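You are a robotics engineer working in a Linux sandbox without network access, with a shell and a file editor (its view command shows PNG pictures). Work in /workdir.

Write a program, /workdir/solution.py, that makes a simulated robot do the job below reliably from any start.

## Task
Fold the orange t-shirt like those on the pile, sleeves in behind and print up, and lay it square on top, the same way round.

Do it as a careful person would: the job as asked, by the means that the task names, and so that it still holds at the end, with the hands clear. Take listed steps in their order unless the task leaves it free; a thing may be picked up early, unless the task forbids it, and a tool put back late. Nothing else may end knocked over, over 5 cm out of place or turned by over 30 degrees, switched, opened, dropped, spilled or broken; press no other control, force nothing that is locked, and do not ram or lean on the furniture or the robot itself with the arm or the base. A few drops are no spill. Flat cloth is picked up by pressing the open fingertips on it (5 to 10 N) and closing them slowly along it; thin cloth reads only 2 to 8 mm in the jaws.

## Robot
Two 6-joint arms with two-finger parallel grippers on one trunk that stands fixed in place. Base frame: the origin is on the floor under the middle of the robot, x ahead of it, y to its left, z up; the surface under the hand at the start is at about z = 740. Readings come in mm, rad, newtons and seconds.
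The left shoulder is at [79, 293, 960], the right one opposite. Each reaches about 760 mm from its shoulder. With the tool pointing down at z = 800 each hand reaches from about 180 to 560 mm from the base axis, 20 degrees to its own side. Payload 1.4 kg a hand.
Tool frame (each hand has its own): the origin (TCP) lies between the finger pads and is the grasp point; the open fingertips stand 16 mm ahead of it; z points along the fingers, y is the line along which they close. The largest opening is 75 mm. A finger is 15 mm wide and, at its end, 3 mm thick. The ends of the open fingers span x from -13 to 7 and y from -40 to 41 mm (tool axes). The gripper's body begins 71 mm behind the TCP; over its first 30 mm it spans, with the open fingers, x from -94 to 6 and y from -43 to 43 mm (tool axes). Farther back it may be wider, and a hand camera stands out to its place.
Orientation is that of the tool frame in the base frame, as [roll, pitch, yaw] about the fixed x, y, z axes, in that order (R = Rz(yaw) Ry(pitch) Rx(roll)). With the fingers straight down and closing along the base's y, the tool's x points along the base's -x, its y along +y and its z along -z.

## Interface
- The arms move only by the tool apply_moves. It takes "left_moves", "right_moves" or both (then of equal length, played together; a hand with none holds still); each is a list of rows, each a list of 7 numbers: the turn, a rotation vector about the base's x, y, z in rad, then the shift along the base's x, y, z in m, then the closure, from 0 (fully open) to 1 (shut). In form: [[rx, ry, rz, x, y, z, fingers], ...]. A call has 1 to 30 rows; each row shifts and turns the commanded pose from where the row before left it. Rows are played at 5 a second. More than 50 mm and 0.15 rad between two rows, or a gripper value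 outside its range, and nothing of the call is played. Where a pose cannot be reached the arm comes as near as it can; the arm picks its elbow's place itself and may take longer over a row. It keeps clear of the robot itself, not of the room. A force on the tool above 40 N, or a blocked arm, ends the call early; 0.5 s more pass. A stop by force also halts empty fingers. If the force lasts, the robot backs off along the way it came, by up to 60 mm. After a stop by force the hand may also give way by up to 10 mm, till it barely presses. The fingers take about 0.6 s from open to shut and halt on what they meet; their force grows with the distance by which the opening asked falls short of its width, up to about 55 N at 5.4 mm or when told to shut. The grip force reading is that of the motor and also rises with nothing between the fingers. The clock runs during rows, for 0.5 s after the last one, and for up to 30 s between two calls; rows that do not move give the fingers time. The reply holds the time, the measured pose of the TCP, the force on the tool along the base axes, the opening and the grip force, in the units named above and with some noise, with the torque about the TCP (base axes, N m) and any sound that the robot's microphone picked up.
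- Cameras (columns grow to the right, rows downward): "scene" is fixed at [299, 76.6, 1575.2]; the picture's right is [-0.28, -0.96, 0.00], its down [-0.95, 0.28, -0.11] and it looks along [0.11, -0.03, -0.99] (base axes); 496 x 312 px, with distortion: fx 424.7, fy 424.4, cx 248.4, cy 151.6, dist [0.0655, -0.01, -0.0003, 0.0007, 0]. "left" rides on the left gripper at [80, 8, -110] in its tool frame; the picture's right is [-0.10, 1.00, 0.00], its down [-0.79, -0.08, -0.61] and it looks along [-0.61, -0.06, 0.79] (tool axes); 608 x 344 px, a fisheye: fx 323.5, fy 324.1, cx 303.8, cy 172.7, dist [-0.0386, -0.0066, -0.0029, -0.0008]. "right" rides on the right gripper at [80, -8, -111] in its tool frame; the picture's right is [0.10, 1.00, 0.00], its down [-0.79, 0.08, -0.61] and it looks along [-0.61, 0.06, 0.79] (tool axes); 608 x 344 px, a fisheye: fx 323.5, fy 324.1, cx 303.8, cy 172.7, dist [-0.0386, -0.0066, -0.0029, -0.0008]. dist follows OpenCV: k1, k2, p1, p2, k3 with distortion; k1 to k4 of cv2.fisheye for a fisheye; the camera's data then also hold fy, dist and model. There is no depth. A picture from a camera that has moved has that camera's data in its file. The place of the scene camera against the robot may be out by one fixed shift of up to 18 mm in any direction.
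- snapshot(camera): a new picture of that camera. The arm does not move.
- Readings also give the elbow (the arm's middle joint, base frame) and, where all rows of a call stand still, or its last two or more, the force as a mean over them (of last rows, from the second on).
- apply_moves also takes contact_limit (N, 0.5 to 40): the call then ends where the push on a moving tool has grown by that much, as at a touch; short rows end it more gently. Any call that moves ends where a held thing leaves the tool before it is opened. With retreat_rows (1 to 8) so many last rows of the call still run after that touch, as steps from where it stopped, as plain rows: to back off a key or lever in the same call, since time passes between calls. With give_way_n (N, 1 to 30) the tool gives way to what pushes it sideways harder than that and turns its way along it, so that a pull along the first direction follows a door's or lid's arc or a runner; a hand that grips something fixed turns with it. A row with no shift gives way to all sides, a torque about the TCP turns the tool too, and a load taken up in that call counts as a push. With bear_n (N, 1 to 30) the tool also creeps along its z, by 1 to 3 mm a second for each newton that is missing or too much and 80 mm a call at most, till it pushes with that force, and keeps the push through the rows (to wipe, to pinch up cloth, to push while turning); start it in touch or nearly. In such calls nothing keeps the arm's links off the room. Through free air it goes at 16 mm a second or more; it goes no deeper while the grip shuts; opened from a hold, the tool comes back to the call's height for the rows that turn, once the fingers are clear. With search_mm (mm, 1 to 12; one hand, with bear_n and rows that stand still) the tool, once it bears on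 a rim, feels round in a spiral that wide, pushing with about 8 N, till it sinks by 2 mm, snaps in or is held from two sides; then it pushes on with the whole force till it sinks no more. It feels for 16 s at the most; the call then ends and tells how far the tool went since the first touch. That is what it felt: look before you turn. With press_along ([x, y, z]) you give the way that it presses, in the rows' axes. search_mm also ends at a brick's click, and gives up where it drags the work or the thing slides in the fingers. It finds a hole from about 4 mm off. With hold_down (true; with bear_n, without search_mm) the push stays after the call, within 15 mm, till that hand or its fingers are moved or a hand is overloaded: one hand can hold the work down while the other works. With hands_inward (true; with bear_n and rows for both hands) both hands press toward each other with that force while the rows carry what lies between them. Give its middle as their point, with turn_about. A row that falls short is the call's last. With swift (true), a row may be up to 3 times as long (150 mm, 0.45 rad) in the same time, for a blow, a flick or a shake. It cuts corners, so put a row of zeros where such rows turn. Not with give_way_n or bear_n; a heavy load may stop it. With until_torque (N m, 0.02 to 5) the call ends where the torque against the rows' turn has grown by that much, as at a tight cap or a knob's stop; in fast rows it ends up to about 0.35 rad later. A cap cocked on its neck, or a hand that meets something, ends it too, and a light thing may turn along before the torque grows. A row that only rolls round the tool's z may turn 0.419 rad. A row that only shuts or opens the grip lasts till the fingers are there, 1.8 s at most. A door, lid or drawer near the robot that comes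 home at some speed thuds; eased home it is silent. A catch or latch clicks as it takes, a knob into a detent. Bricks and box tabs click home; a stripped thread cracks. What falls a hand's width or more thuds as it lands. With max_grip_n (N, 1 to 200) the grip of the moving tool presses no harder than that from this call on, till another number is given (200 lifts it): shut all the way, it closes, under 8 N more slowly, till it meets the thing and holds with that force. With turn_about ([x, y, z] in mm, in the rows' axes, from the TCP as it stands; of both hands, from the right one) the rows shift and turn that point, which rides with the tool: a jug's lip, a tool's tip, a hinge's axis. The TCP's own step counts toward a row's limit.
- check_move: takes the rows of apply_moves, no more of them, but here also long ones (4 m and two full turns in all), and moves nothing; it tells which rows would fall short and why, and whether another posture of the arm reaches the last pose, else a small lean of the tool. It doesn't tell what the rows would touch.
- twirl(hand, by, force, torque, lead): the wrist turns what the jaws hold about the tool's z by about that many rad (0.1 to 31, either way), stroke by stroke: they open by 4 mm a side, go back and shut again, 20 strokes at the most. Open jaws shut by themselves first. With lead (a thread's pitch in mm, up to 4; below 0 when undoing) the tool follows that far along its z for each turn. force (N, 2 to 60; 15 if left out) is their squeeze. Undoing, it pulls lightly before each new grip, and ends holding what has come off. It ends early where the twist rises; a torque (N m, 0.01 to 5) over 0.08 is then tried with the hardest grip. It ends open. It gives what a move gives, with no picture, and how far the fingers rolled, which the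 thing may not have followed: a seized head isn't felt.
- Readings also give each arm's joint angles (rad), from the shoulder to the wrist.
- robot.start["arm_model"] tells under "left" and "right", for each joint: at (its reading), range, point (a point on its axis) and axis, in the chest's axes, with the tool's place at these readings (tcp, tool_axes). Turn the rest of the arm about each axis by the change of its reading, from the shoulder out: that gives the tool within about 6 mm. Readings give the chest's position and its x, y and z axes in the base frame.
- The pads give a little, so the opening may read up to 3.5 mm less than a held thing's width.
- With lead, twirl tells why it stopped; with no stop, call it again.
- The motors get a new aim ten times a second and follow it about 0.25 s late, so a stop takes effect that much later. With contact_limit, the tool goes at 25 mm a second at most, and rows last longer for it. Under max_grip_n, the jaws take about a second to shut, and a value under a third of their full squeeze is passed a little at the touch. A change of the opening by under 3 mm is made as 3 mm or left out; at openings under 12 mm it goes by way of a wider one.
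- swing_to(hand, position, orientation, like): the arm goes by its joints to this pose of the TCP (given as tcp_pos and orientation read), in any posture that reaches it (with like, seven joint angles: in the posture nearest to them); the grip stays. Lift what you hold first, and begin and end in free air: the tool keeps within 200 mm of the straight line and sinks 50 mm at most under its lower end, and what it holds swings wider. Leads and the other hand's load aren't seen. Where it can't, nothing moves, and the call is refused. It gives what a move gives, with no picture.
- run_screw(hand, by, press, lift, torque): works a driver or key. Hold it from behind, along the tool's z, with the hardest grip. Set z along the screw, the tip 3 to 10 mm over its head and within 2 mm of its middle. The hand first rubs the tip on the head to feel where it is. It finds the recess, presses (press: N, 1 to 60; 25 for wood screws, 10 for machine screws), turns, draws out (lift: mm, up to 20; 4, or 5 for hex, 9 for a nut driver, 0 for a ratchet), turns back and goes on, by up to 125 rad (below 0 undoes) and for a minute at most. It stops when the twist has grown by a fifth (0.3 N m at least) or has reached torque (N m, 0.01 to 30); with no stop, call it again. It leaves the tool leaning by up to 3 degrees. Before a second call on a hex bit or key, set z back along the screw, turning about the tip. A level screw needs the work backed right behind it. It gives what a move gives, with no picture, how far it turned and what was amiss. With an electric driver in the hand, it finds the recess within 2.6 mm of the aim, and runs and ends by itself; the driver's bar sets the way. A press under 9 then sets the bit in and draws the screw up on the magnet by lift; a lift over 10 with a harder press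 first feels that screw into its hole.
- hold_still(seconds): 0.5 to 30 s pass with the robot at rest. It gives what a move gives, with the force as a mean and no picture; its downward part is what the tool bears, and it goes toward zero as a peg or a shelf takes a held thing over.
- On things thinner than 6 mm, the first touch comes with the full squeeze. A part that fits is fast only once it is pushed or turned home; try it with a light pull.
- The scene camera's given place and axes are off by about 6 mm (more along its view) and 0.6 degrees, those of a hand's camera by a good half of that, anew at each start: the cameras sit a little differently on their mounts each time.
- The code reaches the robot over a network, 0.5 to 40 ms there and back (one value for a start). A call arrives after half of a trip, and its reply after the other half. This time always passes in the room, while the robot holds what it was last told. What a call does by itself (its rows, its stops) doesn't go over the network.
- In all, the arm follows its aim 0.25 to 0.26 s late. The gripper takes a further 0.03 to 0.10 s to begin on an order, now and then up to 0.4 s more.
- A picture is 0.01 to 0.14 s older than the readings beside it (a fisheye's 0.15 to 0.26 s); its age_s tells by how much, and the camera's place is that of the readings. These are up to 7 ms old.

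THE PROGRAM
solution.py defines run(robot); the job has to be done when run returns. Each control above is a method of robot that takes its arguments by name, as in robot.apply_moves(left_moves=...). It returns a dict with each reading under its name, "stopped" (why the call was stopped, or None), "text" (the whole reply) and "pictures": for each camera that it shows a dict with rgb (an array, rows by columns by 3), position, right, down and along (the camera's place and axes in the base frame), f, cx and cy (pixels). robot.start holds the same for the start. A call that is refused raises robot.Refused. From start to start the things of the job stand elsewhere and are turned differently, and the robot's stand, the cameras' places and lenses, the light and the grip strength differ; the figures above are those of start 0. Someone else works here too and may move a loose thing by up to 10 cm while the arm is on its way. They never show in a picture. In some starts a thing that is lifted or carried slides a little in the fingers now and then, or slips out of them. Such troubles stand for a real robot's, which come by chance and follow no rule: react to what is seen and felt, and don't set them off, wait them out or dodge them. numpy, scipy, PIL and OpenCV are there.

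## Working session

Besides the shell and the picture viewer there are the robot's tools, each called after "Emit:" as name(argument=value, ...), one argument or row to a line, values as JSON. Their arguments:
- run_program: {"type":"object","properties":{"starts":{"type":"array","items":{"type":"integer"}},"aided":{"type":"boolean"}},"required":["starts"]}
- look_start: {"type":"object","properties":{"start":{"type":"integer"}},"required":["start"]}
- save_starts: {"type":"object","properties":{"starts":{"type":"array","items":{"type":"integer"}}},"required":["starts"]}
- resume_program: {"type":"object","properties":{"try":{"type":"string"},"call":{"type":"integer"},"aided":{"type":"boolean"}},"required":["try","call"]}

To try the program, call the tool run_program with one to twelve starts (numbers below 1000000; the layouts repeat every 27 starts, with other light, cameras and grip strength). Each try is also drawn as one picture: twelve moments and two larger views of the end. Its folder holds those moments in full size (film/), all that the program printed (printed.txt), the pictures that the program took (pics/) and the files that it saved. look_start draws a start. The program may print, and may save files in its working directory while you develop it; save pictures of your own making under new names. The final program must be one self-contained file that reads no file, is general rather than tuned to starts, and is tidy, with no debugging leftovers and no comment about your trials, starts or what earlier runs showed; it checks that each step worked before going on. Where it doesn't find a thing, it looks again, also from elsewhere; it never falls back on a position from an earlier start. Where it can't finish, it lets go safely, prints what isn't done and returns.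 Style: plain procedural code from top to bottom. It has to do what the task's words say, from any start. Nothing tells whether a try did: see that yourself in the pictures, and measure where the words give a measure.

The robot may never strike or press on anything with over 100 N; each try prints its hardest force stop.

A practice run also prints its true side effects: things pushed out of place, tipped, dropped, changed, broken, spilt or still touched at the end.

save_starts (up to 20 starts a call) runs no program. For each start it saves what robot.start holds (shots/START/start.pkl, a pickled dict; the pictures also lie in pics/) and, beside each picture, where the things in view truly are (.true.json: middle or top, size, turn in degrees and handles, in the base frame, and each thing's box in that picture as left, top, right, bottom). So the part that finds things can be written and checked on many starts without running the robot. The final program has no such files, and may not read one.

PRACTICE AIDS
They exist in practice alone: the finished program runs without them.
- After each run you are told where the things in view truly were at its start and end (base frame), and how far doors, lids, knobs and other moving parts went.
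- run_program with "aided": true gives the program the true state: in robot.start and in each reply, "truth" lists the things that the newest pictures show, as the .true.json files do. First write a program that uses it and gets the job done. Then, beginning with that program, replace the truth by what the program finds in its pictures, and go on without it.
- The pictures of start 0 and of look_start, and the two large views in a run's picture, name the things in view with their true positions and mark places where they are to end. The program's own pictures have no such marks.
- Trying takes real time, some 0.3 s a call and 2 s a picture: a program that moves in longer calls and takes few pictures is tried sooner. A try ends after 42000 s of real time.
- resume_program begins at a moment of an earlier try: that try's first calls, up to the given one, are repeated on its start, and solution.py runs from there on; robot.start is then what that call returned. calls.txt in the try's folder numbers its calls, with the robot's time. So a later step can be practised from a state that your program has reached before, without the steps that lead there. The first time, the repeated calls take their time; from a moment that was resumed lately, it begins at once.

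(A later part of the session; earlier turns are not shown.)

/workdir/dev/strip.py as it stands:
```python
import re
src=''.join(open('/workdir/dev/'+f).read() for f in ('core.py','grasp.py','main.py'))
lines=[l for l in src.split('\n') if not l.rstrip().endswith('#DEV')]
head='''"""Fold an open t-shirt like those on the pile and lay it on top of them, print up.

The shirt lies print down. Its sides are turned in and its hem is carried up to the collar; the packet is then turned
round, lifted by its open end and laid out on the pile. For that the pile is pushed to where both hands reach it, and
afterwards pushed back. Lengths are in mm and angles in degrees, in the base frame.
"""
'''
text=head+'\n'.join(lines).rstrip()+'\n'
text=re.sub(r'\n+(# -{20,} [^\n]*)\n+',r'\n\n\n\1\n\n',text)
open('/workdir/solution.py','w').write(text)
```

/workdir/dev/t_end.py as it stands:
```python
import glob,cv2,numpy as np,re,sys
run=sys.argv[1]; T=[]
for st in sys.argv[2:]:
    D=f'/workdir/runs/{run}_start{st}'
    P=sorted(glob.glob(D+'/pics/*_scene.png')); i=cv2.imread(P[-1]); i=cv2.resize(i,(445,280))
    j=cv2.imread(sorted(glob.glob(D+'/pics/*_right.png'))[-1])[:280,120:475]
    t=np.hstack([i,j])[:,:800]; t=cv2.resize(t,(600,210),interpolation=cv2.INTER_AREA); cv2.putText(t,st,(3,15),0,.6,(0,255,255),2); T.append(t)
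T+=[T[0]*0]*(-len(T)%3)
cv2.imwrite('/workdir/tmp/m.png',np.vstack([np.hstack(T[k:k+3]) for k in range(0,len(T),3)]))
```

Emit:
run_program(
  starts=[14,16,23,25,518,519,18,21,24,20,521,546],
  aided=true,
)

```text
start 14: the program ran to its end; ended at 116 s after 110 calls; force stops 0; side effects: none; picture: runs/057_start14/film.png
truly, at the start (base frame, mm): orange t-shirt middle [477.0, 59.0, 742.0], its own corners (two of the hem, then the upper outer ends) [[273.0, -141.0, 742.0], [223.0, 189.0, 742.0], [552.0, 326.0, 743.0], [629.0, -173.0, 743.0]], the middle of its top edge [677.0, 90.0, 742.0], 100% lying open; folded orange t-shirt middle [509.0, -385.0, 771.0], turned -59.0 degrees; folded orange t-shirt middle [515.0, -380.0, 750.0], turned -62.0 degrees
truly, at the end (base frame, mm): orange t-shirt middle [477.0, 59.0, 742.0], its own corners (two of the hem, then the upper outer ends) [[273.0, -141.0, 742.0], [223.0, 189.0, 742.0], [552.0, 326.0, 743.0], [629.0, -173.0, 743.0]], the middle of its top edge [677.0, 90.0, 742.0], 100% lying open; folded orange t-shirt middle [513.0, -378.0, 771.0], turned -60.0 degrees; folded orange t-shirt middle [521.0, -377.0, 750.0], turned -61.0 degrees

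start 16: the program ran to its end; ended at 106 s after 97 calls; force stops 0; side effects: none; picture: runs/057_start16/film.png
truly, at the start (base frame, mm): orange t-shirt middle [455.0, -103.0, 742.0], its own corners (two of the hem, then the upper outer ends) [[219.0, -264.0, 742.0], [228.0, 69.0, 742.0], [577.0, 146.0, 743.0], [563.0, -358.0, 743.0]], the middle of its top edge [658.0, -108.0, 742.0], 100% lying open; folded orange t-shirt middle [421.0, -566.0, 771.0], turned -67.0 degrees; folded orange t-shirt middle [429.0, -559.0, 750.0], turned -69.0 degrees
truly, at the end (base frame, mm): orange t-shirt middle [455.0, -103.0, 742.0], its own corners (two of the hem, then the upper outer ends) [[219.0, -264.0, 742.0], [228.0, 69.0, 742.0], [577.0, 146.0, 743.0], [563.0, -358.0, 743.0]], the middle of its top edge [658.0, -108.0, 742.0], 100% lying open; folded orange t-shirt middle [421.0, -562.0, 771.0], turned -69.0 degrees; folded orange t-shirt middle [430.0, -560.0, 750.0], turned -70.0 degrees

start 23: the program ran to its end; ended at 122 s after 118 calls; force stops 0; side effects: none; picture: runs/057_start23/film.png
truly, at the start (base frame, mm): orange t-shirt middle [506.0, -62.0, 742.0], its own corners (two of the hem, then the upper outer ends) [[246.0, -180.0, 742.0], [312.0, 146.0, 742.0], [668.0, 163.0, 743.0], [569.0, -332.0, 743.0]], the middle of its top edge [705.0, -102.0, 742.0], 100% lying open; folded orange t-shirt middle [534.0, -561.0, 771.0], turned -72.0 degrees
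truly, at the end (base frame, mm): orange t-shirt middle [506.0, -62.0, 742.0], its own corners (two of the hem, then the upper outer ends) [[246.0, -180.0, 742.0], [312.0, 146.0, 742.0], [668.0, 163.0, 743.0], [569.0, -332.0, 743.0]], the middle of its top edge [705.0, -102.0, 742.0], 100% lying open; folded orange t-shirt middle [542.0, -556.0, 771.0], turned -76.0 degrees; folded orange t-shirt middle [545.0, -548.0, 750.0], turned -74.0 degrees

start 25: the program ran to its end; ended at 112 s after 110 calls; force stops 0; side effects: none; picture: runs/057_start25/film.png
truly, at the start (base frame, mm): orange t-shirt middle [443.0, -156.0, 742.0], its own corners (two of the hem, then the upper outer ends) [[200.0, -306.0, 742.0], [224.0, 26.0, 742.0], [575.0, 87.0, 743.0], [540.0, -416.0, 743.0]], the middle of its top edge [645.0, -171.0, 742.0], 100% lying open; folded orange t-shirt middle [346.0, -600.0, 771.0], turned -77.0 degrees; folded orange t-shirt middle [356.0, -588.0, 750.0], turned -79.0 degrees
truly, at the end (base frame, mm): orange t-shirt middle [443.0, -156.0, 742.0], its own corners (two of the hem, then the upper outer ends) [[200.0, -306.0, 742.0], [224.0, 26.0, 742.0], [575.0, 87.0, 743.0], [540.0, -416.0, 743.0]], the middle of its top edge [645.0, -171.0, 742.0], 100% lying open; folded orange t-shirt middle [341.0, -590.0, 771.0], turned -78.0 degrees; folded orange t-shirt middle [353.0, -583.0, 750.0], turned -79.0 degrees

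start 518: the program ran to its end; ended at 108 s after 104 calls; force stops 0; side effects: none; picture: runs/057_start518/film.png
truly, at the start (base frame, mm): orange t-shirt middle [528.0, -52.0, 742.0], its own corners (two of the hem, then the upper outer ends) [[305.0, -229.0, 742.0], [289.0, 104.0, 742.0], [631.0, 206.0, 743.0], [655.0, -298.0, 743.0]], the middle of its top edge [731.0, -42.0, 742.0], 100% lying open; folded orange t-shirt middle [410.0, -559.0, 771.0], turned -75.0 degrees; folded orange t-shirt middle [420.0, -547.0, 750.0], turned -78.0 degrees
truly, at the end (base frame, mm): orange t-shirt middle [528.0, -52.0, 742.0], its own corners (two of the hem, then the upper outer ends) [[305.0, -229.0, 742.0], [289.0, 104.0, 742.0], [631.0, 206.0, 743.0], [655.0, -298.0, 743.0]], the middle of its top edge [731.0, -42.0, 742.0], 100% lying open; folded orange t-shirt middle [417.0, -555.0, 771.0], turned -77.0 degrees; folded orange t-shirt middle [428.0, -548.0, 750.0], turned -79.0 degrees

start 519: the program ran to its end; ended at 139 s after 127 calls; force stops 0; side effects: none; picture: runs/057_start519/film.png
truly, at the start (base frame, mm): orange t-shirt middle [473.0, 43.0, 742.0], its own corners (two of the hem, then the upper outer ends) [[268.0, -156.0, 742.0], [220.0, 174.0, 742.0], [550.0, 309.0, 743.0], [624.0, -190.0, 743.0]], the middle of its top edge [674.0, 73.0, 742.0], 100% lying open; folded orange t-shirt middle [395.0, -462.0, 771.0], turned -58.0 degrees; folded orange t-shirt middle [401.0, -457.0, 750.0], turned -61.0 degrees
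truly, at the end (base frame, mm): orange t-shirt middle [473.0, 43.0, 742.0], its own corners (two of the hem, then the upper outer ends) [[268.0, -156.0, 742.0], [220.0, 174.0, 742.0], [550.0, 309.0, 743.0], [624.0, -190.0, 743.0]], the middle of its top edge [674.0, 73.0, 742.0], 100% lying open; folded orange t-shirt middle [388.0, -464.0, 771.0], turned -61.0 degrees; folded orange t-shirt middle [396.0, -464.0, 750.0], turned -61.0 degrees

start 18: the program ran to its end; ended at 129 s after 122 calls; force stops 0; side effects: none; picture: runs/057_start18/film.png
truly, at the start (base frame, mm): orange t-shirt middle [423.0, -15.0, 742.0], its own corners (two of the hem, then the upper outer ends) [[200.0, -192.0, 742.0], [184.0, 141.0, 742.0], [526.0, 243.0, 743.0], [550.0, -261.0, 743.0]], the middle of its top edge [626.0, -5.0, 742.0], 100% lying open; folded orange t-shirt middle [361.0, -506.0, 771.0], turned -63.0 degrees; folded orange t-shirt middle [367.0, -501.0, 750.0], turned -65.0 degrees
truly, at the end (base frame, mm): orange t-shirt middle [423.0, -15.0, 742.0], its own corners (two of the hem, then the upper outer ends) [[200.0, -192.0, 742.0], [184.0, 141.0, 742.0], [526.0, 243.0, 743.0], [550.0, -261.0, 743.0]], the middle of its top edge [626.0, -5.0, 742.0], 100% lying open; folded orange t-shirt middle [349.0, -499.0, 771.0], turned -67.0 degrees; folded orange t-shirt middle [356.0, -499.0, 750.0], turned -67.0 degrees

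start 21: the program ran to its end; ended at 103 s after 96 calls; force stops 0; side effects: none; picture: runs/057_start21/film.png
truly, at the start (base frame, mm): orange t-shirt middle [463.0, -38.0, 742.0], its own corners (two of the hem, then the upper outer ends) [[237.0, -212.0, 742.0], [226.0, 121.0, 742.0], [570.0, 218.0, 743.0], [586.0, -286.0, 743.0]], the middle of its top edge [666.0, -31.0, 742.0], 100% lying open; folded orange t-shirt middle [392.0, -446.0, 771.0], turned -65.0 degrees; folded orange t-shirt middle [399.0, -440.0, 750.0], turned -68.0 degrees
truly, at the end (base frame, mm): orange t-shirt middle [463.0, -38.0, 742.0], its own corners (two of the hem, then the upper outer ends) [[237.0, -212.0, 742.0], [226.0, 121.0, 742.0], [570.0, 218.0, 743.0], [586.0, -286.0, 743.0]], the middle of its top edge [666.0, -31.0, 742.0], 100% lying open; folded orange t-shirt middle [390.0, -444.0, 771.0], turned -67.0 degrees; folded orange t-shirt middle [399.0, -442.0, 750.0], turned -68.0 degrees

start 24: the program ran to its end; ended at 113 s after 108 calls; force stops 0; side effects: none; picture: runs/057_start24/film.png
truly, at the start (base frame, mm): orange t-shirt middle [520.0, -32.0, 742.0], its own corners (two of the hem, then the upper outer ends) [[335.0, -249.0, 742.0], [255.0, 74.0, 742.0], [571.0, 240.0, 743.0], [692.0, -250.0, 743.0]], the middle of its top edge [717.0, 16.0, 742.0], 100% lying open; folded orange t-shirt middle [492.0, -534.0, 771.0], turned -106.0 degrees; folded orange t-shirt middle [501.0, -533.0, 750.0], turned -109.0 degrees
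truly, at the end (base frame, mm): orange t-shirt middle [520.0, -32.0, 742.0], its own corners (two of the hem, then the upper outer ends) [[335.0, -249.0, 742.0], [255.0, 74.0, 742.0], [571.0, 240.0, 743.0], [692.0, -250.0, 743.0]], the middle of its top edge [717.0, 16.0, 742.0], 100% lying open; folded orange t-shirt middle [496.0, -533.0, 771.0], turned -107.0 degrees; folded orange t-shirt middle [506.0, -539.0, 750.0], turned -108.0 degrees

start 20: the program ran to its end; ended at 104 s after 104 calls; force stops 0; side effects: none; picture: runs/057_start20/film.png
truly, at the start (base frame, mm): orange t-shirt middle [451.0, -31.0, 742.0], its own corners (two of the hem, then the upper outer ends) [[255.0, -238.0, 742.0], [192.0, 89.0, 742.0], [515.0, 238.0, 743.0], [611.0, -257.0, 743.0]], the middle of its top edge [650.0, 7.0, 742.0], 100% lying open; folded orange t-shirt middle [424.0, -462.0, 771.0], turned -114.0 degrees; folded orange t-shirt middle [434.0, -458.0, 750.0], turned -116.0 degrees
truly, at the end (base frame, mm): orange t-shirt middle [451.0, -31.0, 742.0], its own corners (two of the hem, then the upper outer ends) [[255.0, -238.0, 742.0], [192.0, 89.0, 742.0], [515.0, 238.0, 743.0], [611.0, -257.0, 743.0]], the middle of its top edge [650.0, 7.0, 742.0], 100% lying open; folded orange t-shirt middle [423.0, -457.0, 771.0], turned -114.0 degrees; folded orange t-shirt middle [429.0, -457.0, 750.0], turned -116.0 degrees

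start 521: the program ran to its end; ended at 109 s after 101 calls; force stops 0; side effects: none; picture: runs/057_start521/film.png
truly, at the start (base frame, mm): orange t-shirt middle [449.0, 44.0, 742.0], its own corners (two of the hem, then the upper outer ends) [[194.0, -84.0, 742.0], [246.0, 245.0, 742.0], [602.0, 276.0, 743.0], [523.0, -223.0, 743.0]], the middle of its top edge [649.0, 13.0, 742.0], 100% lying open; folded orange t-shirt middle [354.0, -437.0, 771.0], turned -69.0 degrees; folded orange t-shirt middle [362.0, -428.0, 750.0], turned -72.0 degrees
truly, at the end (base frame, mm): orange t-shirt middle [449.0, 44.0, 742.0], its own corners (two of the hem, then the upper outer ends) [[194.0, -84.0, 742.0], [246.0, 245.0, 742.0], [602.0, 276.0, 743.0], [523.0, -223.0, 743.0]], the middle of its top edge [649.0, 13.0, 742.0], 100% lying open; folded orange t-shirt middle [343.0, -428.0, 771.0], turned -75.0 degrees; folded orange t-shirt middle [354.0, -422.0, 750.0], turned -76.0 degrees

start 546: the program ran to its end; ended at 138 s after 127 calls; force stops 0; side effects: none; picture: runs/057_start546/film.png
truly, at the start (base frame, mm): orange t-shirt middle [473.0, 43.0, 742.0], its own corners (two of the hem, then the upper outer ends) [[268.0, -156.0, 742.0], [220.0, 174.0, 742.0], [550.0, 309.0, 743.0], [624.0, -190.0, 743.0]], the middle of its top edge [674.0, 73.0, 742.0], 100% lying open; folded orange t-shirt middle [395.0, -462.0, 771.0], turned -58.0 degrees; folded orange t-shirt middle [401.0, -457.0, 750.0], turned -61.0 degrees
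truly, at the end (base frame, mm): orange t-shirt middle [473.0, 43.0, 742.0], its own corners (two of the hem, then the upper outer ends) [[268.0, -156.0, 742.0], [220.0, 174.0, 742.0], [550.0, 309.0, 743.0], [624.0, -190.0, 743.0]], the middle of its top edge [674.0, 73.0, 742.0], 100% lying open; folded orange t-shirt middle [389.0, -466.0, 771.0], turned -61.0 degrees; folded orange t-shirt middle [396.0, -467.0, 750.0], turned -61.0 degrees
```

```bash
cd /workdir; for s in 14 16 23 25 518 519 18 21 24 20 521 546; do echo "== $s"; grep -E "^(PILE|TROUBLE|PIECES|   height|   !!)" runs/056_start$s/log.txt | cut -c1-150 | awk '/^   height/{printf "%s/%s/%s ", $2,$4,$9; h=1; next} {if(h)print ""; h=0; print}' | tr -d ']'; done
```

```text
== 14
== 16
== 23
== 25
== 518
== 519
== 18
== 21
== 24
== 20
== 521
== 546grep: runs/056_start14/log.txt: No such file or directory
grep: runs/056_start16/log.txt: No such file or directory
grep: runs/056_start23/log.txt: No such file or directory
grep: runs/056_start25/log.txt: No such file or directory
grep: runs/056_start518/log.txt: No such file or directory
grep: runs/056_start519/log.txt: No such file or directory
grep: runs/056_start18/log.txt: No such file or directory
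grep: runs/056_start21/log.txt: No such file or directory
grep: runs/056_start24/log.txt: No such file or directory
grep: runs/056_start20/log.txt: No such file or directory
grep: runs/056_start521/log.txt: No such file or directory
grep: runs/056_start546/log.txt: No such file or directory
```

```bash
cd /workdir/dev; mkdir -p old57; cp core.py grasp.py main.py strip.py old57/; python3 strip.py; python3 -m py_compile ../solution.py && wc ../solution.py; grep -n "DEV\|truth\|S\.log" ../solution.py | head
```

```text
 1161  7762 57960 ../solution.py
```

```bash
cd /workdir; sed -n 1,420p solution.py
```

```text
"""Fold an open t-shirt like those on the pile and lay it on top of them, print up.

The shirt lies print down. Its sides are turned in and its hem is carried up to the collar; the packet is then turned
round, lifted by its open end and laid out on the pile. For that the pile is pushed to where both hands reach it, and
afterwards pushed back. Lengths are in mm and angles in degrees, in the base frame.
"""
import cv2
import numpy as np
from scipy import ndimage
from scipy.interpolate import BPoly
from scipy.optimize import least_squares
from scipy.spatial.transform import Rotation

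SIDE = {'left': 1, 'right': -1}
HAND = {1: 'left', -1: 'right'}
UP = np.array([0., 0., 1.])
TIP = np.array([-3., 0., 16.])      # middle of the fingertips in the tool frame
TABLE = 740.
PILE_TOP = TABLE + 42
LENGTH, WIDTH = 229., 189.          # of a folded shirt
FLOWER = 83.                        # from a folded shirt's fold edge to the middle of its flower
SIDE_FOLD = 99.                     # from the shirt's middle to the line about which a side is turned in
HEM_FOLD = 365.                     # how far along the shirt its hem is carried
CLASP_DEPTH = 63.                   # how far the fingers reach into the open end of the folded shirt
ALL_LAYERS = 5.3                    # the least that the jaws read with every layer of it between them
SWERVE = 1 / 2000                   # how far a pushed pile can be steered off its arc, over the square of its travel
TOLERANCE = 25.
TABLE_TINT = np.array([-.24, 0, .16])   # logarithm of the table's red, green and blue over its green

# Heights of the foot and of the top of the cloth's edge.
FLAT, STRIP, PACKET, PILE = TABLE + np.array([(3, 3), (5, 12), (7, 23), (8, 32)])

# Outlines of an open and of a folded shirt, as (along toward the collar, across from the middle).
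HALF_SHIRT = np.array([(0, 167), (257, 167), (247, 205), (341, 257), (397, 167), (439, 72), (453, 55), (439, 22)], float)
HALF_FOLDED = np.array([(3, 45), (14, 82), (50, 88), (207, 91), (224, 48), (214, 14)], float)
SHIRT, FOLDED = (np.vstack([half * [1, -1], half[::-1]]) for half in (HALF_SHIRT, HALF_FOLDED))

# Expected size of the errors: camera shift and turn, then for an arm its six joint offsets and its shift.
SPREAD = {'scene': np.array([12, 12, 15, .6, .6, .6]),
          'left': np.array([2, 2, 2, .5, .4, .4, .6, .5, .8, 3, 2, 3, 20, 6, 6])}
SPREAD['right'] = SPREAD['left']

state = {}


class Trouble(Exception):
    """A step cannot be finished."""


# ---------------------------------------------------------------- geometry

def turn(axis, degrees):
    return cv2.Rodrigues(np.radians(degrees) * np.asarray(axis, float))[0]


def heading(degrees):
    return np.array([np.cos(np.radians(degrees)), np.sin(np.radians(degrees)), 0.])


def bearing(vector):
    return np.degrees(np.arctan2(vector[1], vector[0]))


def lean(axes, tilt, toward):
    """Tilt a tool so that its fingers point toward the given bearing."""
    return turn(heading(toward - 90), tilt) @ axes


def tool(yaw=0., tilt=0., toward=0.):
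    """Tool axes with the fingers down and the camera on the side opposite to yaw."""
    return lean(turn(UP, yaw) @ np.diag([-1., 1., -1.]), tilt, toward)


def place(frame, along, across, z=TABLE):
    """The point with these coordinates in a frame (x, y, yaw) on the table."""
    return np.array([frame[0], frame[1], z]) + along * heading(frame[2]) + across * heading(frame[2] + 90)


def within(frame, points):
    """The (along, across) coordinates of points in a frame."""
    return (np.asarray(points)[..., :2] - frame[:2]) @ turn(UP, frame[2])[:2, :2]


def box(length, width):
    return np.array([(0, -.5), (1, -.5), (1, .5), (0, .5)]) * [length, width]


def wrapped(degrees):
    return (degrees + 180) % 360 - 180


# ---------------------------------------------------------------- the arms

def arm_base(hand):
    return np.array([60., 300. * SIDE[hand], 960.])


def joints(hand, tip, axes):
    """A point on each joint's axis, and the axes, for a tool pose as the motors read it."""
    wrist = tip - axes @ (TIP + [44, 0, 166.3])
    base = arm_base(hand)
    out = heading(bearing(wrist - base))
    across = np.cross(UP, out)
    link = axes[:, 2] - across * (axes[:, 2] @ across)
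    link /= np.linalg.norm(link)
    shoulder, forearm_end = base + 20 * out, wrist - 74 * link
    span = np.linalg.norm(forearm_end - shoulder)
    line = (forearm_end - shoulder) / span
    part = (264 ** 2 - 252.2 ** 2 + span ** 2) / (2 * span)
    elbow = shoulder + part * line + np.sqrt(max(264 ** 2 - part ** 2, 0)) * np.cross(line, across)
    return (np.array([base, shoulder, elbow, forearm_end, wrist, wrist]),
            np.array([UP, across, across, across, np.cross(link, across), axes[:, 2]]))


def arm_error(posture, error):
    """The turn and shift that take what the motors read to where it truly is."""
    rotation, shift = np.eye(3), error[12:15]
    for point, axis, offset in zip(*posture, error[6:12]):
        step = turn(axis, offset)
        rotation, shift = rotation @ step, shift + rotation @ (point - step @ point)
    return rotation, shift


def read_pose(hand):
    axes = Rotation.from_euler('xyz', state['reading'][hand + '_orientation']).as_matrix()
    return np.array(state['reading'][hand + '_tcp_pos']) + axes @ TIP, axes


def pose(hand):
    """Where the fingertips truly are."""
    tip, axes = read_pose(hand)
    rotation, shift = arm_error(joints(hand, tip, axes), state['error'][hand])
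    return rotation @ tip + shift, rotation @ axes


def as_read(hand, tip, axes):
    """What the motors must read for the fingertips to be truly at this pose."""
    read = tip, axes
    for _ in range(2):
        rotation, shift = arm_error(joints(hand, *read), state['error'][hand])
        read = rotation.T @ (tip - shift), rotation.T @ axes
    return read


def shortfall(hand, tip, axes):
    """By how much a pose overtaxes the arm's length or the bend of its wrist."""
    points, directions = joints(hand, *as_read(hand, tip, axes))
    forearm, link = np.diff(points[2:5], axis=0)
    wrist_bend = np.degrees(np.arctan2(np.cross(link, forearm) @ directions[1], forearm @ link))
    return max(np.linalg.norm(points[3] - points[1]) - 494, -98 - wrist_bend, wrist_bend - 70)


def in_reach(hand, tip, axes):
    return shortfall(hand, tip, axes) < 0


def wrist_roll(hand, tip, axes):
    return bearing(-joints(hand, *as_read(hand, tip, axes))[1][4] @ axes)


def within_roll(hand, tip, axes, limit=111):
    """The tool's axes, rolled back as far as the range of the wrist's last joint demands."""
    for _ in range(3):
        roll = wrist_roll(hand, tip, axes)
        axes = axes @ turn(UP, roll - np.clip(roll, -limit, limit))
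    return axes


def turn_between(hand, start, end):
    """The rotation vector from one pose to another, the way round that the wrist's last joint can follow."""
    spin = Rotation.from_matrix(end[1] @ start[1].T).as_rotvec()
    if abs(wrist_roll(hand, (start[0] + end[0]) / 2, cv2.Rodrigues(spin / 2)[0] @ start[1])) > 135:
        return spin * (1 - 2 * np.pi / np.linalg.norm(spin))
    return spin


def reaching(hand, tip, axes, toward=None):
    """The pose with the tool leaned just far enough to be in reach: first toward a bearing, then along the arm.

    The fingers always point somewhat downward. Where no such lean will do, gives the one that comes nearest."""
    outward, tried = bearing(tip - arm_base(hand)), []
    for tilt in range(80):
        first = 0 if toward is None else min(tilt, 32)
        leaned = within_roll(hand, tip, lean(lean(axes, first, toward or 0), tilt - first, outward))
        if tried and (tried[-1][0] < 0 or leaned[2, 2] > -.28):
            break
        tried.append((shortfall(hand, tip, leaned), tilt, leaned))
    return tip, min(tried)[2]


def free_yaw(hand, tip, yaw, limit=103):
    """The nearest yaw that the wrist's last joint allows at a place."""
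    arm = bearing(tip - arm_base(hand))
    return arm + np.clip(yaw - arm, -limit, limit)


def move(ways, step=40., rows=1, **options):
    """Take each hand through its list of (tip, axes, opening); None keeps a value."""
    at = {hand: (*pose(hand), state['opening'][hand]) for hand in ways}
    paths = {hand: [(*read_pose(hand), None)] for hand in ways}
    for goals in zip(*ways.values()):
        ends = {hand: tuple(old if new is None else new for old, new in zip(at[hand], goal))
                for hand, goal in zip(ways, goals)}
        turns = {hand: turn_between(hand, at[hand], ends[hand]) for hand in ways}
        count = int(np.ceil(max([rows] + [np.linalg.norm(ends[hand][0] - at[hand][0]) / step for hand in ways]
                                + [np.linalg.norm(t) / .125 for t in turns.values()])))
        for hand, (tip, axes, opening) in at.items():
            for k in np.arange(1, count + 1) / count:
                read = as_read(hand, tip + k * (ends[hand][0] - tip), cv2.Rodrigues(k * turns[hand])[0] @ axes)
                paths[hand].append((*read, opening + k * (ends[hand][2] - opening)))
        at = ends
    moves = {hand: [np.r_[Rotation.from_matrix(b[1] @ a[1].T).as_rotvec(),
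                          (b[0] - b[1] @ TIP - a[0] + a[1] @ TIP) / 1000, np.clip(1 - b[2] / 75, 0, 1)].tolist()
                    for a, b in zip(path, path[1:])] for hand, path in paths.items()}
    for first in range(0, max(map(len, moves.values())), 30):
        part = {hand: rows_of[first:first + 30] for hand, rows_of in moves.items()}
        state['reading'] = state['robot'].apply_moves(**{hand + '_moves': r for hand, r in part.items()}, **options)
        for hand, rows_of in part.items():
            state['opening'][hand] = 75 * (1 - rows_of[-1][6])
        if state['reading']['stopped'] and 'bear_n' not in options:
            raise Trouble(f"a move was stopped ({state['reading']['stopped']})")


def go(goals, **options):
    move({hand: [goal] for hand, goal in goals.items()}, **options)


def rest():
    state['reading'] = state['robot'].hold_still(seconds=.5)


def park(hands=tuple(SIDE)):
    """Lift the hands and take them to their own sides, out of the scene camera's view."""
    ways = {}
    for hand in hands:
        tip, axes = pose(hand)
        above = np.array([max(tip[0], 280), tip[1], max(tip[2], 870)])
        ways[hand] = [(*reaching(hand, above, axes), None),
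                      (np.array([280., 440. * SIDE[hand], 930.]), tool(20 * SIDE[hand]), 75)]
    move(ways, step=44)


def let_go():
    """Open the fingers where they are and take the hands away."""
    for _ in range(3):
        try:
            go({hand: (None, None, max(state['opening'][hand], 30)) for hand in SIDE}, rows=3)
            return park()
        except Trouble as trouble:
            print('While letting go:', trouble)


# ---------------------------------------------------------------- seeing

def balanced(camera, rgb):
    """The picture without its camera's colour cast, judged by the table, which is the bluest thing in view."""
    pixels = cv2.blur(rgb, (5, 5))[::4, ::4].reshape(-1, 3) + 4.
    brightness = pixels.sum(1)
    tints = np.log(pixels / pixels[:, 1:2])[brightness >= min(150, np.median(brightness))]
    blueness = tints[:, 2] - tints[:, 0]
    state['tints'][camera].append(np.median(tints[blueness >= np.percentile(blueness, 85)], 0))
    return np.clip(rgb * np.exp(TABLE_TINT - np.median(state['tints'][camera], 0)), 0, 255).astype(np.uint8)


def colours(rgb):
    """The smoothed picture and its masks of orange cloth and of blue table."""
    image = cv2.GaussianBlur(rgb.astype(np.float32), (0, 0), .7) + 4
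    red, green, blue = image.transpose(2, 0, 1)
    return image, (red > 1.3 * green) & (red > 1.6 * blue) & (red > 45), (blue > 1.2 * red) & (blue > 30)


def cloth_edges(rgb):
    """Pixels where cloth meets table, to a fraction of a pixel, and the directions out of the cloth."""
    image, cloth, table = colours(rgb)
    cloth = cv2.morphologyEx(cloth.astype(np.uint8), cv2.MORPH_OPEN, np.ones((3, 3), np.uint8))
    contours = cv2.findContours(cloth, cv2.RETR_EXTERNAL, cv2.CHAIN_APPROX_NONE)[0]
    pixels = np.vstack([c[::3, 0] for c in contours if len(c) > 40] + [np.zeros((0, 2), int)])
    slope = np.gradient(cv2.GaussianBlur(cloth.astype(np.float32), (0, 0), 2))
    outward = -np.stack(slope[::-1], -1)[pixels[:, 1], pixels[:, 0]]
    outward /= np.linalg.norm(outward, axis=1, keepdims=True) + 1e-9
    steps = np.arange(-4, 9.1, .5)
    probes = (pixels[:, None] + steps[:, None] * outward[:, None]).transpose(2, 0, 1)[::-1]
    on_cloth, on_table, redness = (ndimage.map_coordinates(layer.astype(np.float32), probes, order=1)
                                   for layer in (cloth, table, image[..., 0] - image[..., 2]))
    beside, past_shadow = on_table[:, 16:19].min(1) > .5, on_table[:, -3:].min(1) > .5
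    clean = (on_cloth[:, :3].min(1) > .5) & (on_cloth[:, 16:19].max(1) < .5) & (beside | past_shadow)
    redness = redness[:, :19]
    inside, outside = redness[:, :3].mean(1, keepdims=True), redness[:, -3:].mean(1, keepdims=True)
    depth = np.clip((redness - outside) / np.maximum(inside - outside, 1), 0, 1).sum(1, keepdims=True)
    return (pixels + (steps[0] - .25 + depth / 2) * outward)[clean], outward[clean]


def rays(picture, pixels):
    """The directions of pixels in the camera's own axes."""
    if not len(pixels):
        return np.zeros((0, 3))
    matrix = np.array([[picture['f'], 0, picture['cx']], [0, picture['fy'], picture['cy']], [0, 0, 1.]])
    undistort = cv2.fisheye.undistortPoints if picture['model'] == 'fisheye' else cv2.undistortPoints
    flat = undistort(np.asarray(pixels, float).reshape(-1, 1, 2), matrix, np.array(picture['dist'], float))
    return np.c_[flat[:, 0], np.ones(len(flat))]


def look(camera):
    """Take a picture and note its cloth edges and the arm's posture."""
    reply = state['robot'].snapshot(camera=camera)
    view = dict(reply['pictures'][camera], camera=camera)
    view['rgb'] = balanced(camera, view['rgb'])
    view['axes'] = np.array([view['right'], view['down'], view['along']]).T
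    pixels, outward = cloth_edges(view['rgb'])
    view['edge'], view['next'] = rays(view, pixels), rays(view, pixels + outward[:, ::-1] * [-1, 1])
    if camera in SIDE:
        view['posture'] = joints(camera, *read_pose(camera))
    return view


def camera_pose(view, errors=None):
    error = (errors or state['error'])[view['camera']]
    position, axes = view['position'] + view['axes'] @ error[:3], view['axes'] @ turn(error[3:6], 1)
    if view['camera'] in SIDE:
        rotation, shift = arm_error(view['posture'], error)
        position, axes = rotation @ position + shift, rotation @ axes
    return position, axes


def on_level(camera, directions, z):
    """Where a camera's rays meet the level plane at height z."""
    position, axes = camera
    directions = directions @ axes.T
    return position[:2] + directions[:, :2] * (z - position[2]) / np.minimum(directions[:, 2:], -.05)


def edge_heights(view, levels):
    """The height of each edge point: an edge that faces the camera shows its foot, any other its top."""
    camera = camera_pose(view)
    points, beside = (on_level(camera, view[name], levels[0]) for name in ('edge', 'next'))
    tangent, sight = beside - points, points - camera[0][:2]
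    return np.where(tangent[:, :1] * sight[:, 1:] > tangent[:, 1:] * sight[:, :1], levels[1], levels[0])


def edge_points(view, frame, levels):
    """A view's cloth edges and their outward normals in a frame, and how far each point can be trusted."""
    camera, z = camera_pose(view), edge_heights(view, levels)
    points, beside = (within(frame, on_level(camera, view[name], z)) for name in ('edge', 'next'))
    normals = (beside - points)[:, ::-1] * [-1, 1] / (np.linalg.norm(beside - points, axis=1, keepdims=True) + 1e-9)
    distance = np.hypot(np.linalg.norm(points - within(frame, camera[0]), axis=1), camera[0][2] - z[:, 0])
    trust = np.full(len(points), .7) if view['camera'] == 'scene' else (distance < 520) * 250 / np.maximum(distance, 200)
    return points, normals, trust


def seen_edges(views, frame, levels):
    """The trusted edge points of several views in a frame, and their normals."""
    points, normals, trust = map(np.concatenate, zip(*(edge_points(view, frame, levels) for view in views)))
    return points[trust > 0], normals[trust > 0]


def edge_offset(views, point, outward, levels, window=30, gate=35):
    """How far beyond a point, along the bearing outward, the cloth's edge is seen; None where there is none."""
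    points, normals = seen_edges(views, np.r_[point[:2], outward], levels)
    near = (abs(points[:, 0]) < 35) & (abs(points[:, 1]) < window) & (normals[:, 0] > .75)
    if near.sum() < 4:
        return None
    points, normals = points[near], normals[near]
    offset = np.median(points[:, 0] + points[:, 1] * np.median(normals[:, 1] / normals[:, 0]))
    return offset if abs(offset) < gate else None


def top_view(view, corner, shape, cell, z):
    """The picture redrawn as seen from straight above: rows along x, columns along y, black where unseen."""
    position, axes = camera_pose(view)
    grid = np.stack([*(np.indices(shape) * cell + np.reshape(corner, (2, 1, 1))), np.full(shape, z)], -1)
    local = ((grid - position) @ axes).reshape(-1, 1, 3)
    ahead = local[..., 2] > .45 * np.linalg.norm(local, axis=2)
    matrix = np.array([[view['f'], 0, view['cx']], [0, view['fy'], view['cy']], [0, 0, 1.]])
    project = cv2.fisheye.projectPoints if view['model'] == 'fisheye' else cv2.projectPoints
    pixels = project(local, np.zeros(3), np.zeros(3), matrix, np.array(view['dist'], float))[0]
    pixels = np.where(ahead[..., None], pixels, -9).reshape(*shape, 2).astype(np.float32)
    return cv2.remap(view['rgb'], pixels, None, cv2.INTER_LINEAR)


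def match_outline(views, outline, guess, levels, reach=140, spin=40):
    """The frame near a guess in which an outline covers most cloth and least table."""
    middle, cell = (outline.min(0) + outline.max(0)) / 2, 5.
    radius = int(np.linalg.norm(outline - middle, axis=1).max() / cell) + 7
    size = radius + int(reach / cell)
    corner = place(guess, *middle)[:2] - size * cell
    votes = np.zeros((2 * size + 1,) * 2, np.float32)
    for view in views:
        _, cloth, table = colours(top_view(view, corner, votes.shape, cell, np.mean(levels)))
        votes += cloth.astype(np.float32) - table
    best_score, best = 0, None
    for yaw in guess[2] + np.arange(-spin, spin + 1, 4):
        polygon = np.round((outline - middle) @ turn(UP, -yaw)[:2, :2] / cell + radius).astype(np.int32)
        mask = cv2.fillPoly(np.zeros((2 * radius + 1,) * 2, np.uint8), [polygon[:, ::-1]], 1)
        rim = cv2.dilate(mask, np.ones((11, 11), np.uint8)) - mask
        scores = cv2.matchTemplate(np.sign(votes), mask.astype(np.float32) - rim, cv2.TM_CCORR)
        _, score, _, (column, row) = cv2.minMaxLoc(scores)
        if score > max(best_score, .3 * mask.sum()):
            best_score, best = score, np.r_[corner + (np.array([row, column]) + radius) * cell, yaw]
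    if best is None:
        raise Trouble('the shirt was not found')
    return np.r_[place(best, *-middle)[:2], best[2]]


def nearest_sides(points, normals, outline):
    """For each edge point the nearest side of an outline that faces its way: distance, a point on it, its normal."""
    sides = np.roll(outline, -1, 0) - outline
    facing = np.c_[sides[:, 1], -sides[:, 0]] / np.linalg.norm(sides, axis=1, keepdims=True)
    offsets = points[:, None] - outline
    share = np.clip((offsets * sides).sum(2) / (sides * sides).sum(1), 0, 1)
    gaps = np.linalg.norm(offsets - share[..., None] * sides, axis=2) + 1000 * (normals @ facing.T < .8)
    nearest = gaps.argmin(1)
    return gaps.min(1), outline[nearest], facing[nearest]


def fit_outline(views, outline, frame, levels, calibrate=(), gates=(25, 12, 8)):
    """Refine an outline's frame, and the errors of the named cameras, on the edges seen.

    Also gives the share of the edge points near the outline that lie on it."""
    cuts = np.cumsum([3] + [len(SPREAD[name]) for name in calibrate])
    for gate in np.repeat(gates, 2):
```

Emit:
run_program(
  starts=[702,724],
)

```text
start 702: the program ran to its end; ended at 306 s after 245 calls; force stops 0; side effects: none; picture: runs/058_start702/film.png
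truly, at the start (base frame, mm): orange t-shirt middle [529.0, -1.0, 742.0], its own corners (two of the hem, then the upper outer ends) [[313.0, -188.0, 742.0], [284.0, 144.0, 742.0], [621.0, 260.0, 743.0], [666.0, -243.0, 743.0]], the middle of its top edge [731.0, 17.0, 742.0], 100% lying open; folded orange t-shirt middle [452.0, -438.0, 771.0], turned -90.0 degrees; folded orange t-shirt middle [462.0, -435.0, 750.0], turned -93.0 degrees
truly, at the end (base frame, mm): orange t-shirt middle [439.0, -435.0, 794.0], its own corners (two of the hem, then the upper outer ends) [[528.0, -363.0, 789.0], [514.0, -502.0, 786.0], [479.0, -417.0, 787.0], [444.0, -470.0, 792.0]], the middle of its top edge [548.0, -444.0, 783.0], 28% lying open; folded orange t-shirt middle [448.0, -435.0, 771.0], turned -92.0 degrees; folded orange t-shirt middle [458.0, -437.0, 750.0], turned -93.0 degrees
The shirt lies folded on the pile.

start 724: the program ran to its end; ended at 354 s after 257 calls; force stops 0; side effects: none; picture: runs/058_start724/film.png
truly, at the start (base frame, mm): orange t-shirt middle [496.0, 85.0, 742.0], its own corners (two of the hem, then the upper outer ends) [[266.0, -83.0, 742.0], [263.0, 250.0, 742.0], [609.0, 338.0, 743.0], [613.0, -167.0, 743.0]], the middle of its top edge [699.0, 86.0, 742.0], 100% lying open; folded orange t-shirt middle [301.0, -274.0, 771.0], turned -95.0 degrees; folded orange t-shirt middle [311.0, -276.0, 750.0], turned -98.0 degrees
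truly, at the end (base frame, mm): orange t-shirt middle [286.0, -268.0, 795.0], its own corners (two of the hem, then the upper outer ends) [[376.0, -226.0, 787.0], [362.0, -346.0, 787.0], [324.0, -227.0, 792.0], [285.0, -314.0, 793.0]], the middle of its top edge [396.0, -280.0, 783.0], 27% lying open; folded orange t-shirt middle [305.0, -268.0, 771.0], turned -99.0 degrees; folded orange t-shirt middle [312.0, -276.0, 750.0], turned -99.0 degrees
The shirt lies folded on the pile.
```

```bash
cd /workdir/dev; python3 t_end.py 058 702 724; cat ../runs/058_start702/printed.txt ../runs/058_start724/printed.txt; ls ../runs | tail -5; md5sum ../solution.py
```

```text
The shirt lies folded on the pile.
The shirt lies folded on the pile.
057_start519
057_start521
057_start546
058_start702
058_start724
d5a36361348fa0da271200707ee6ddc0  ../solution.py
```

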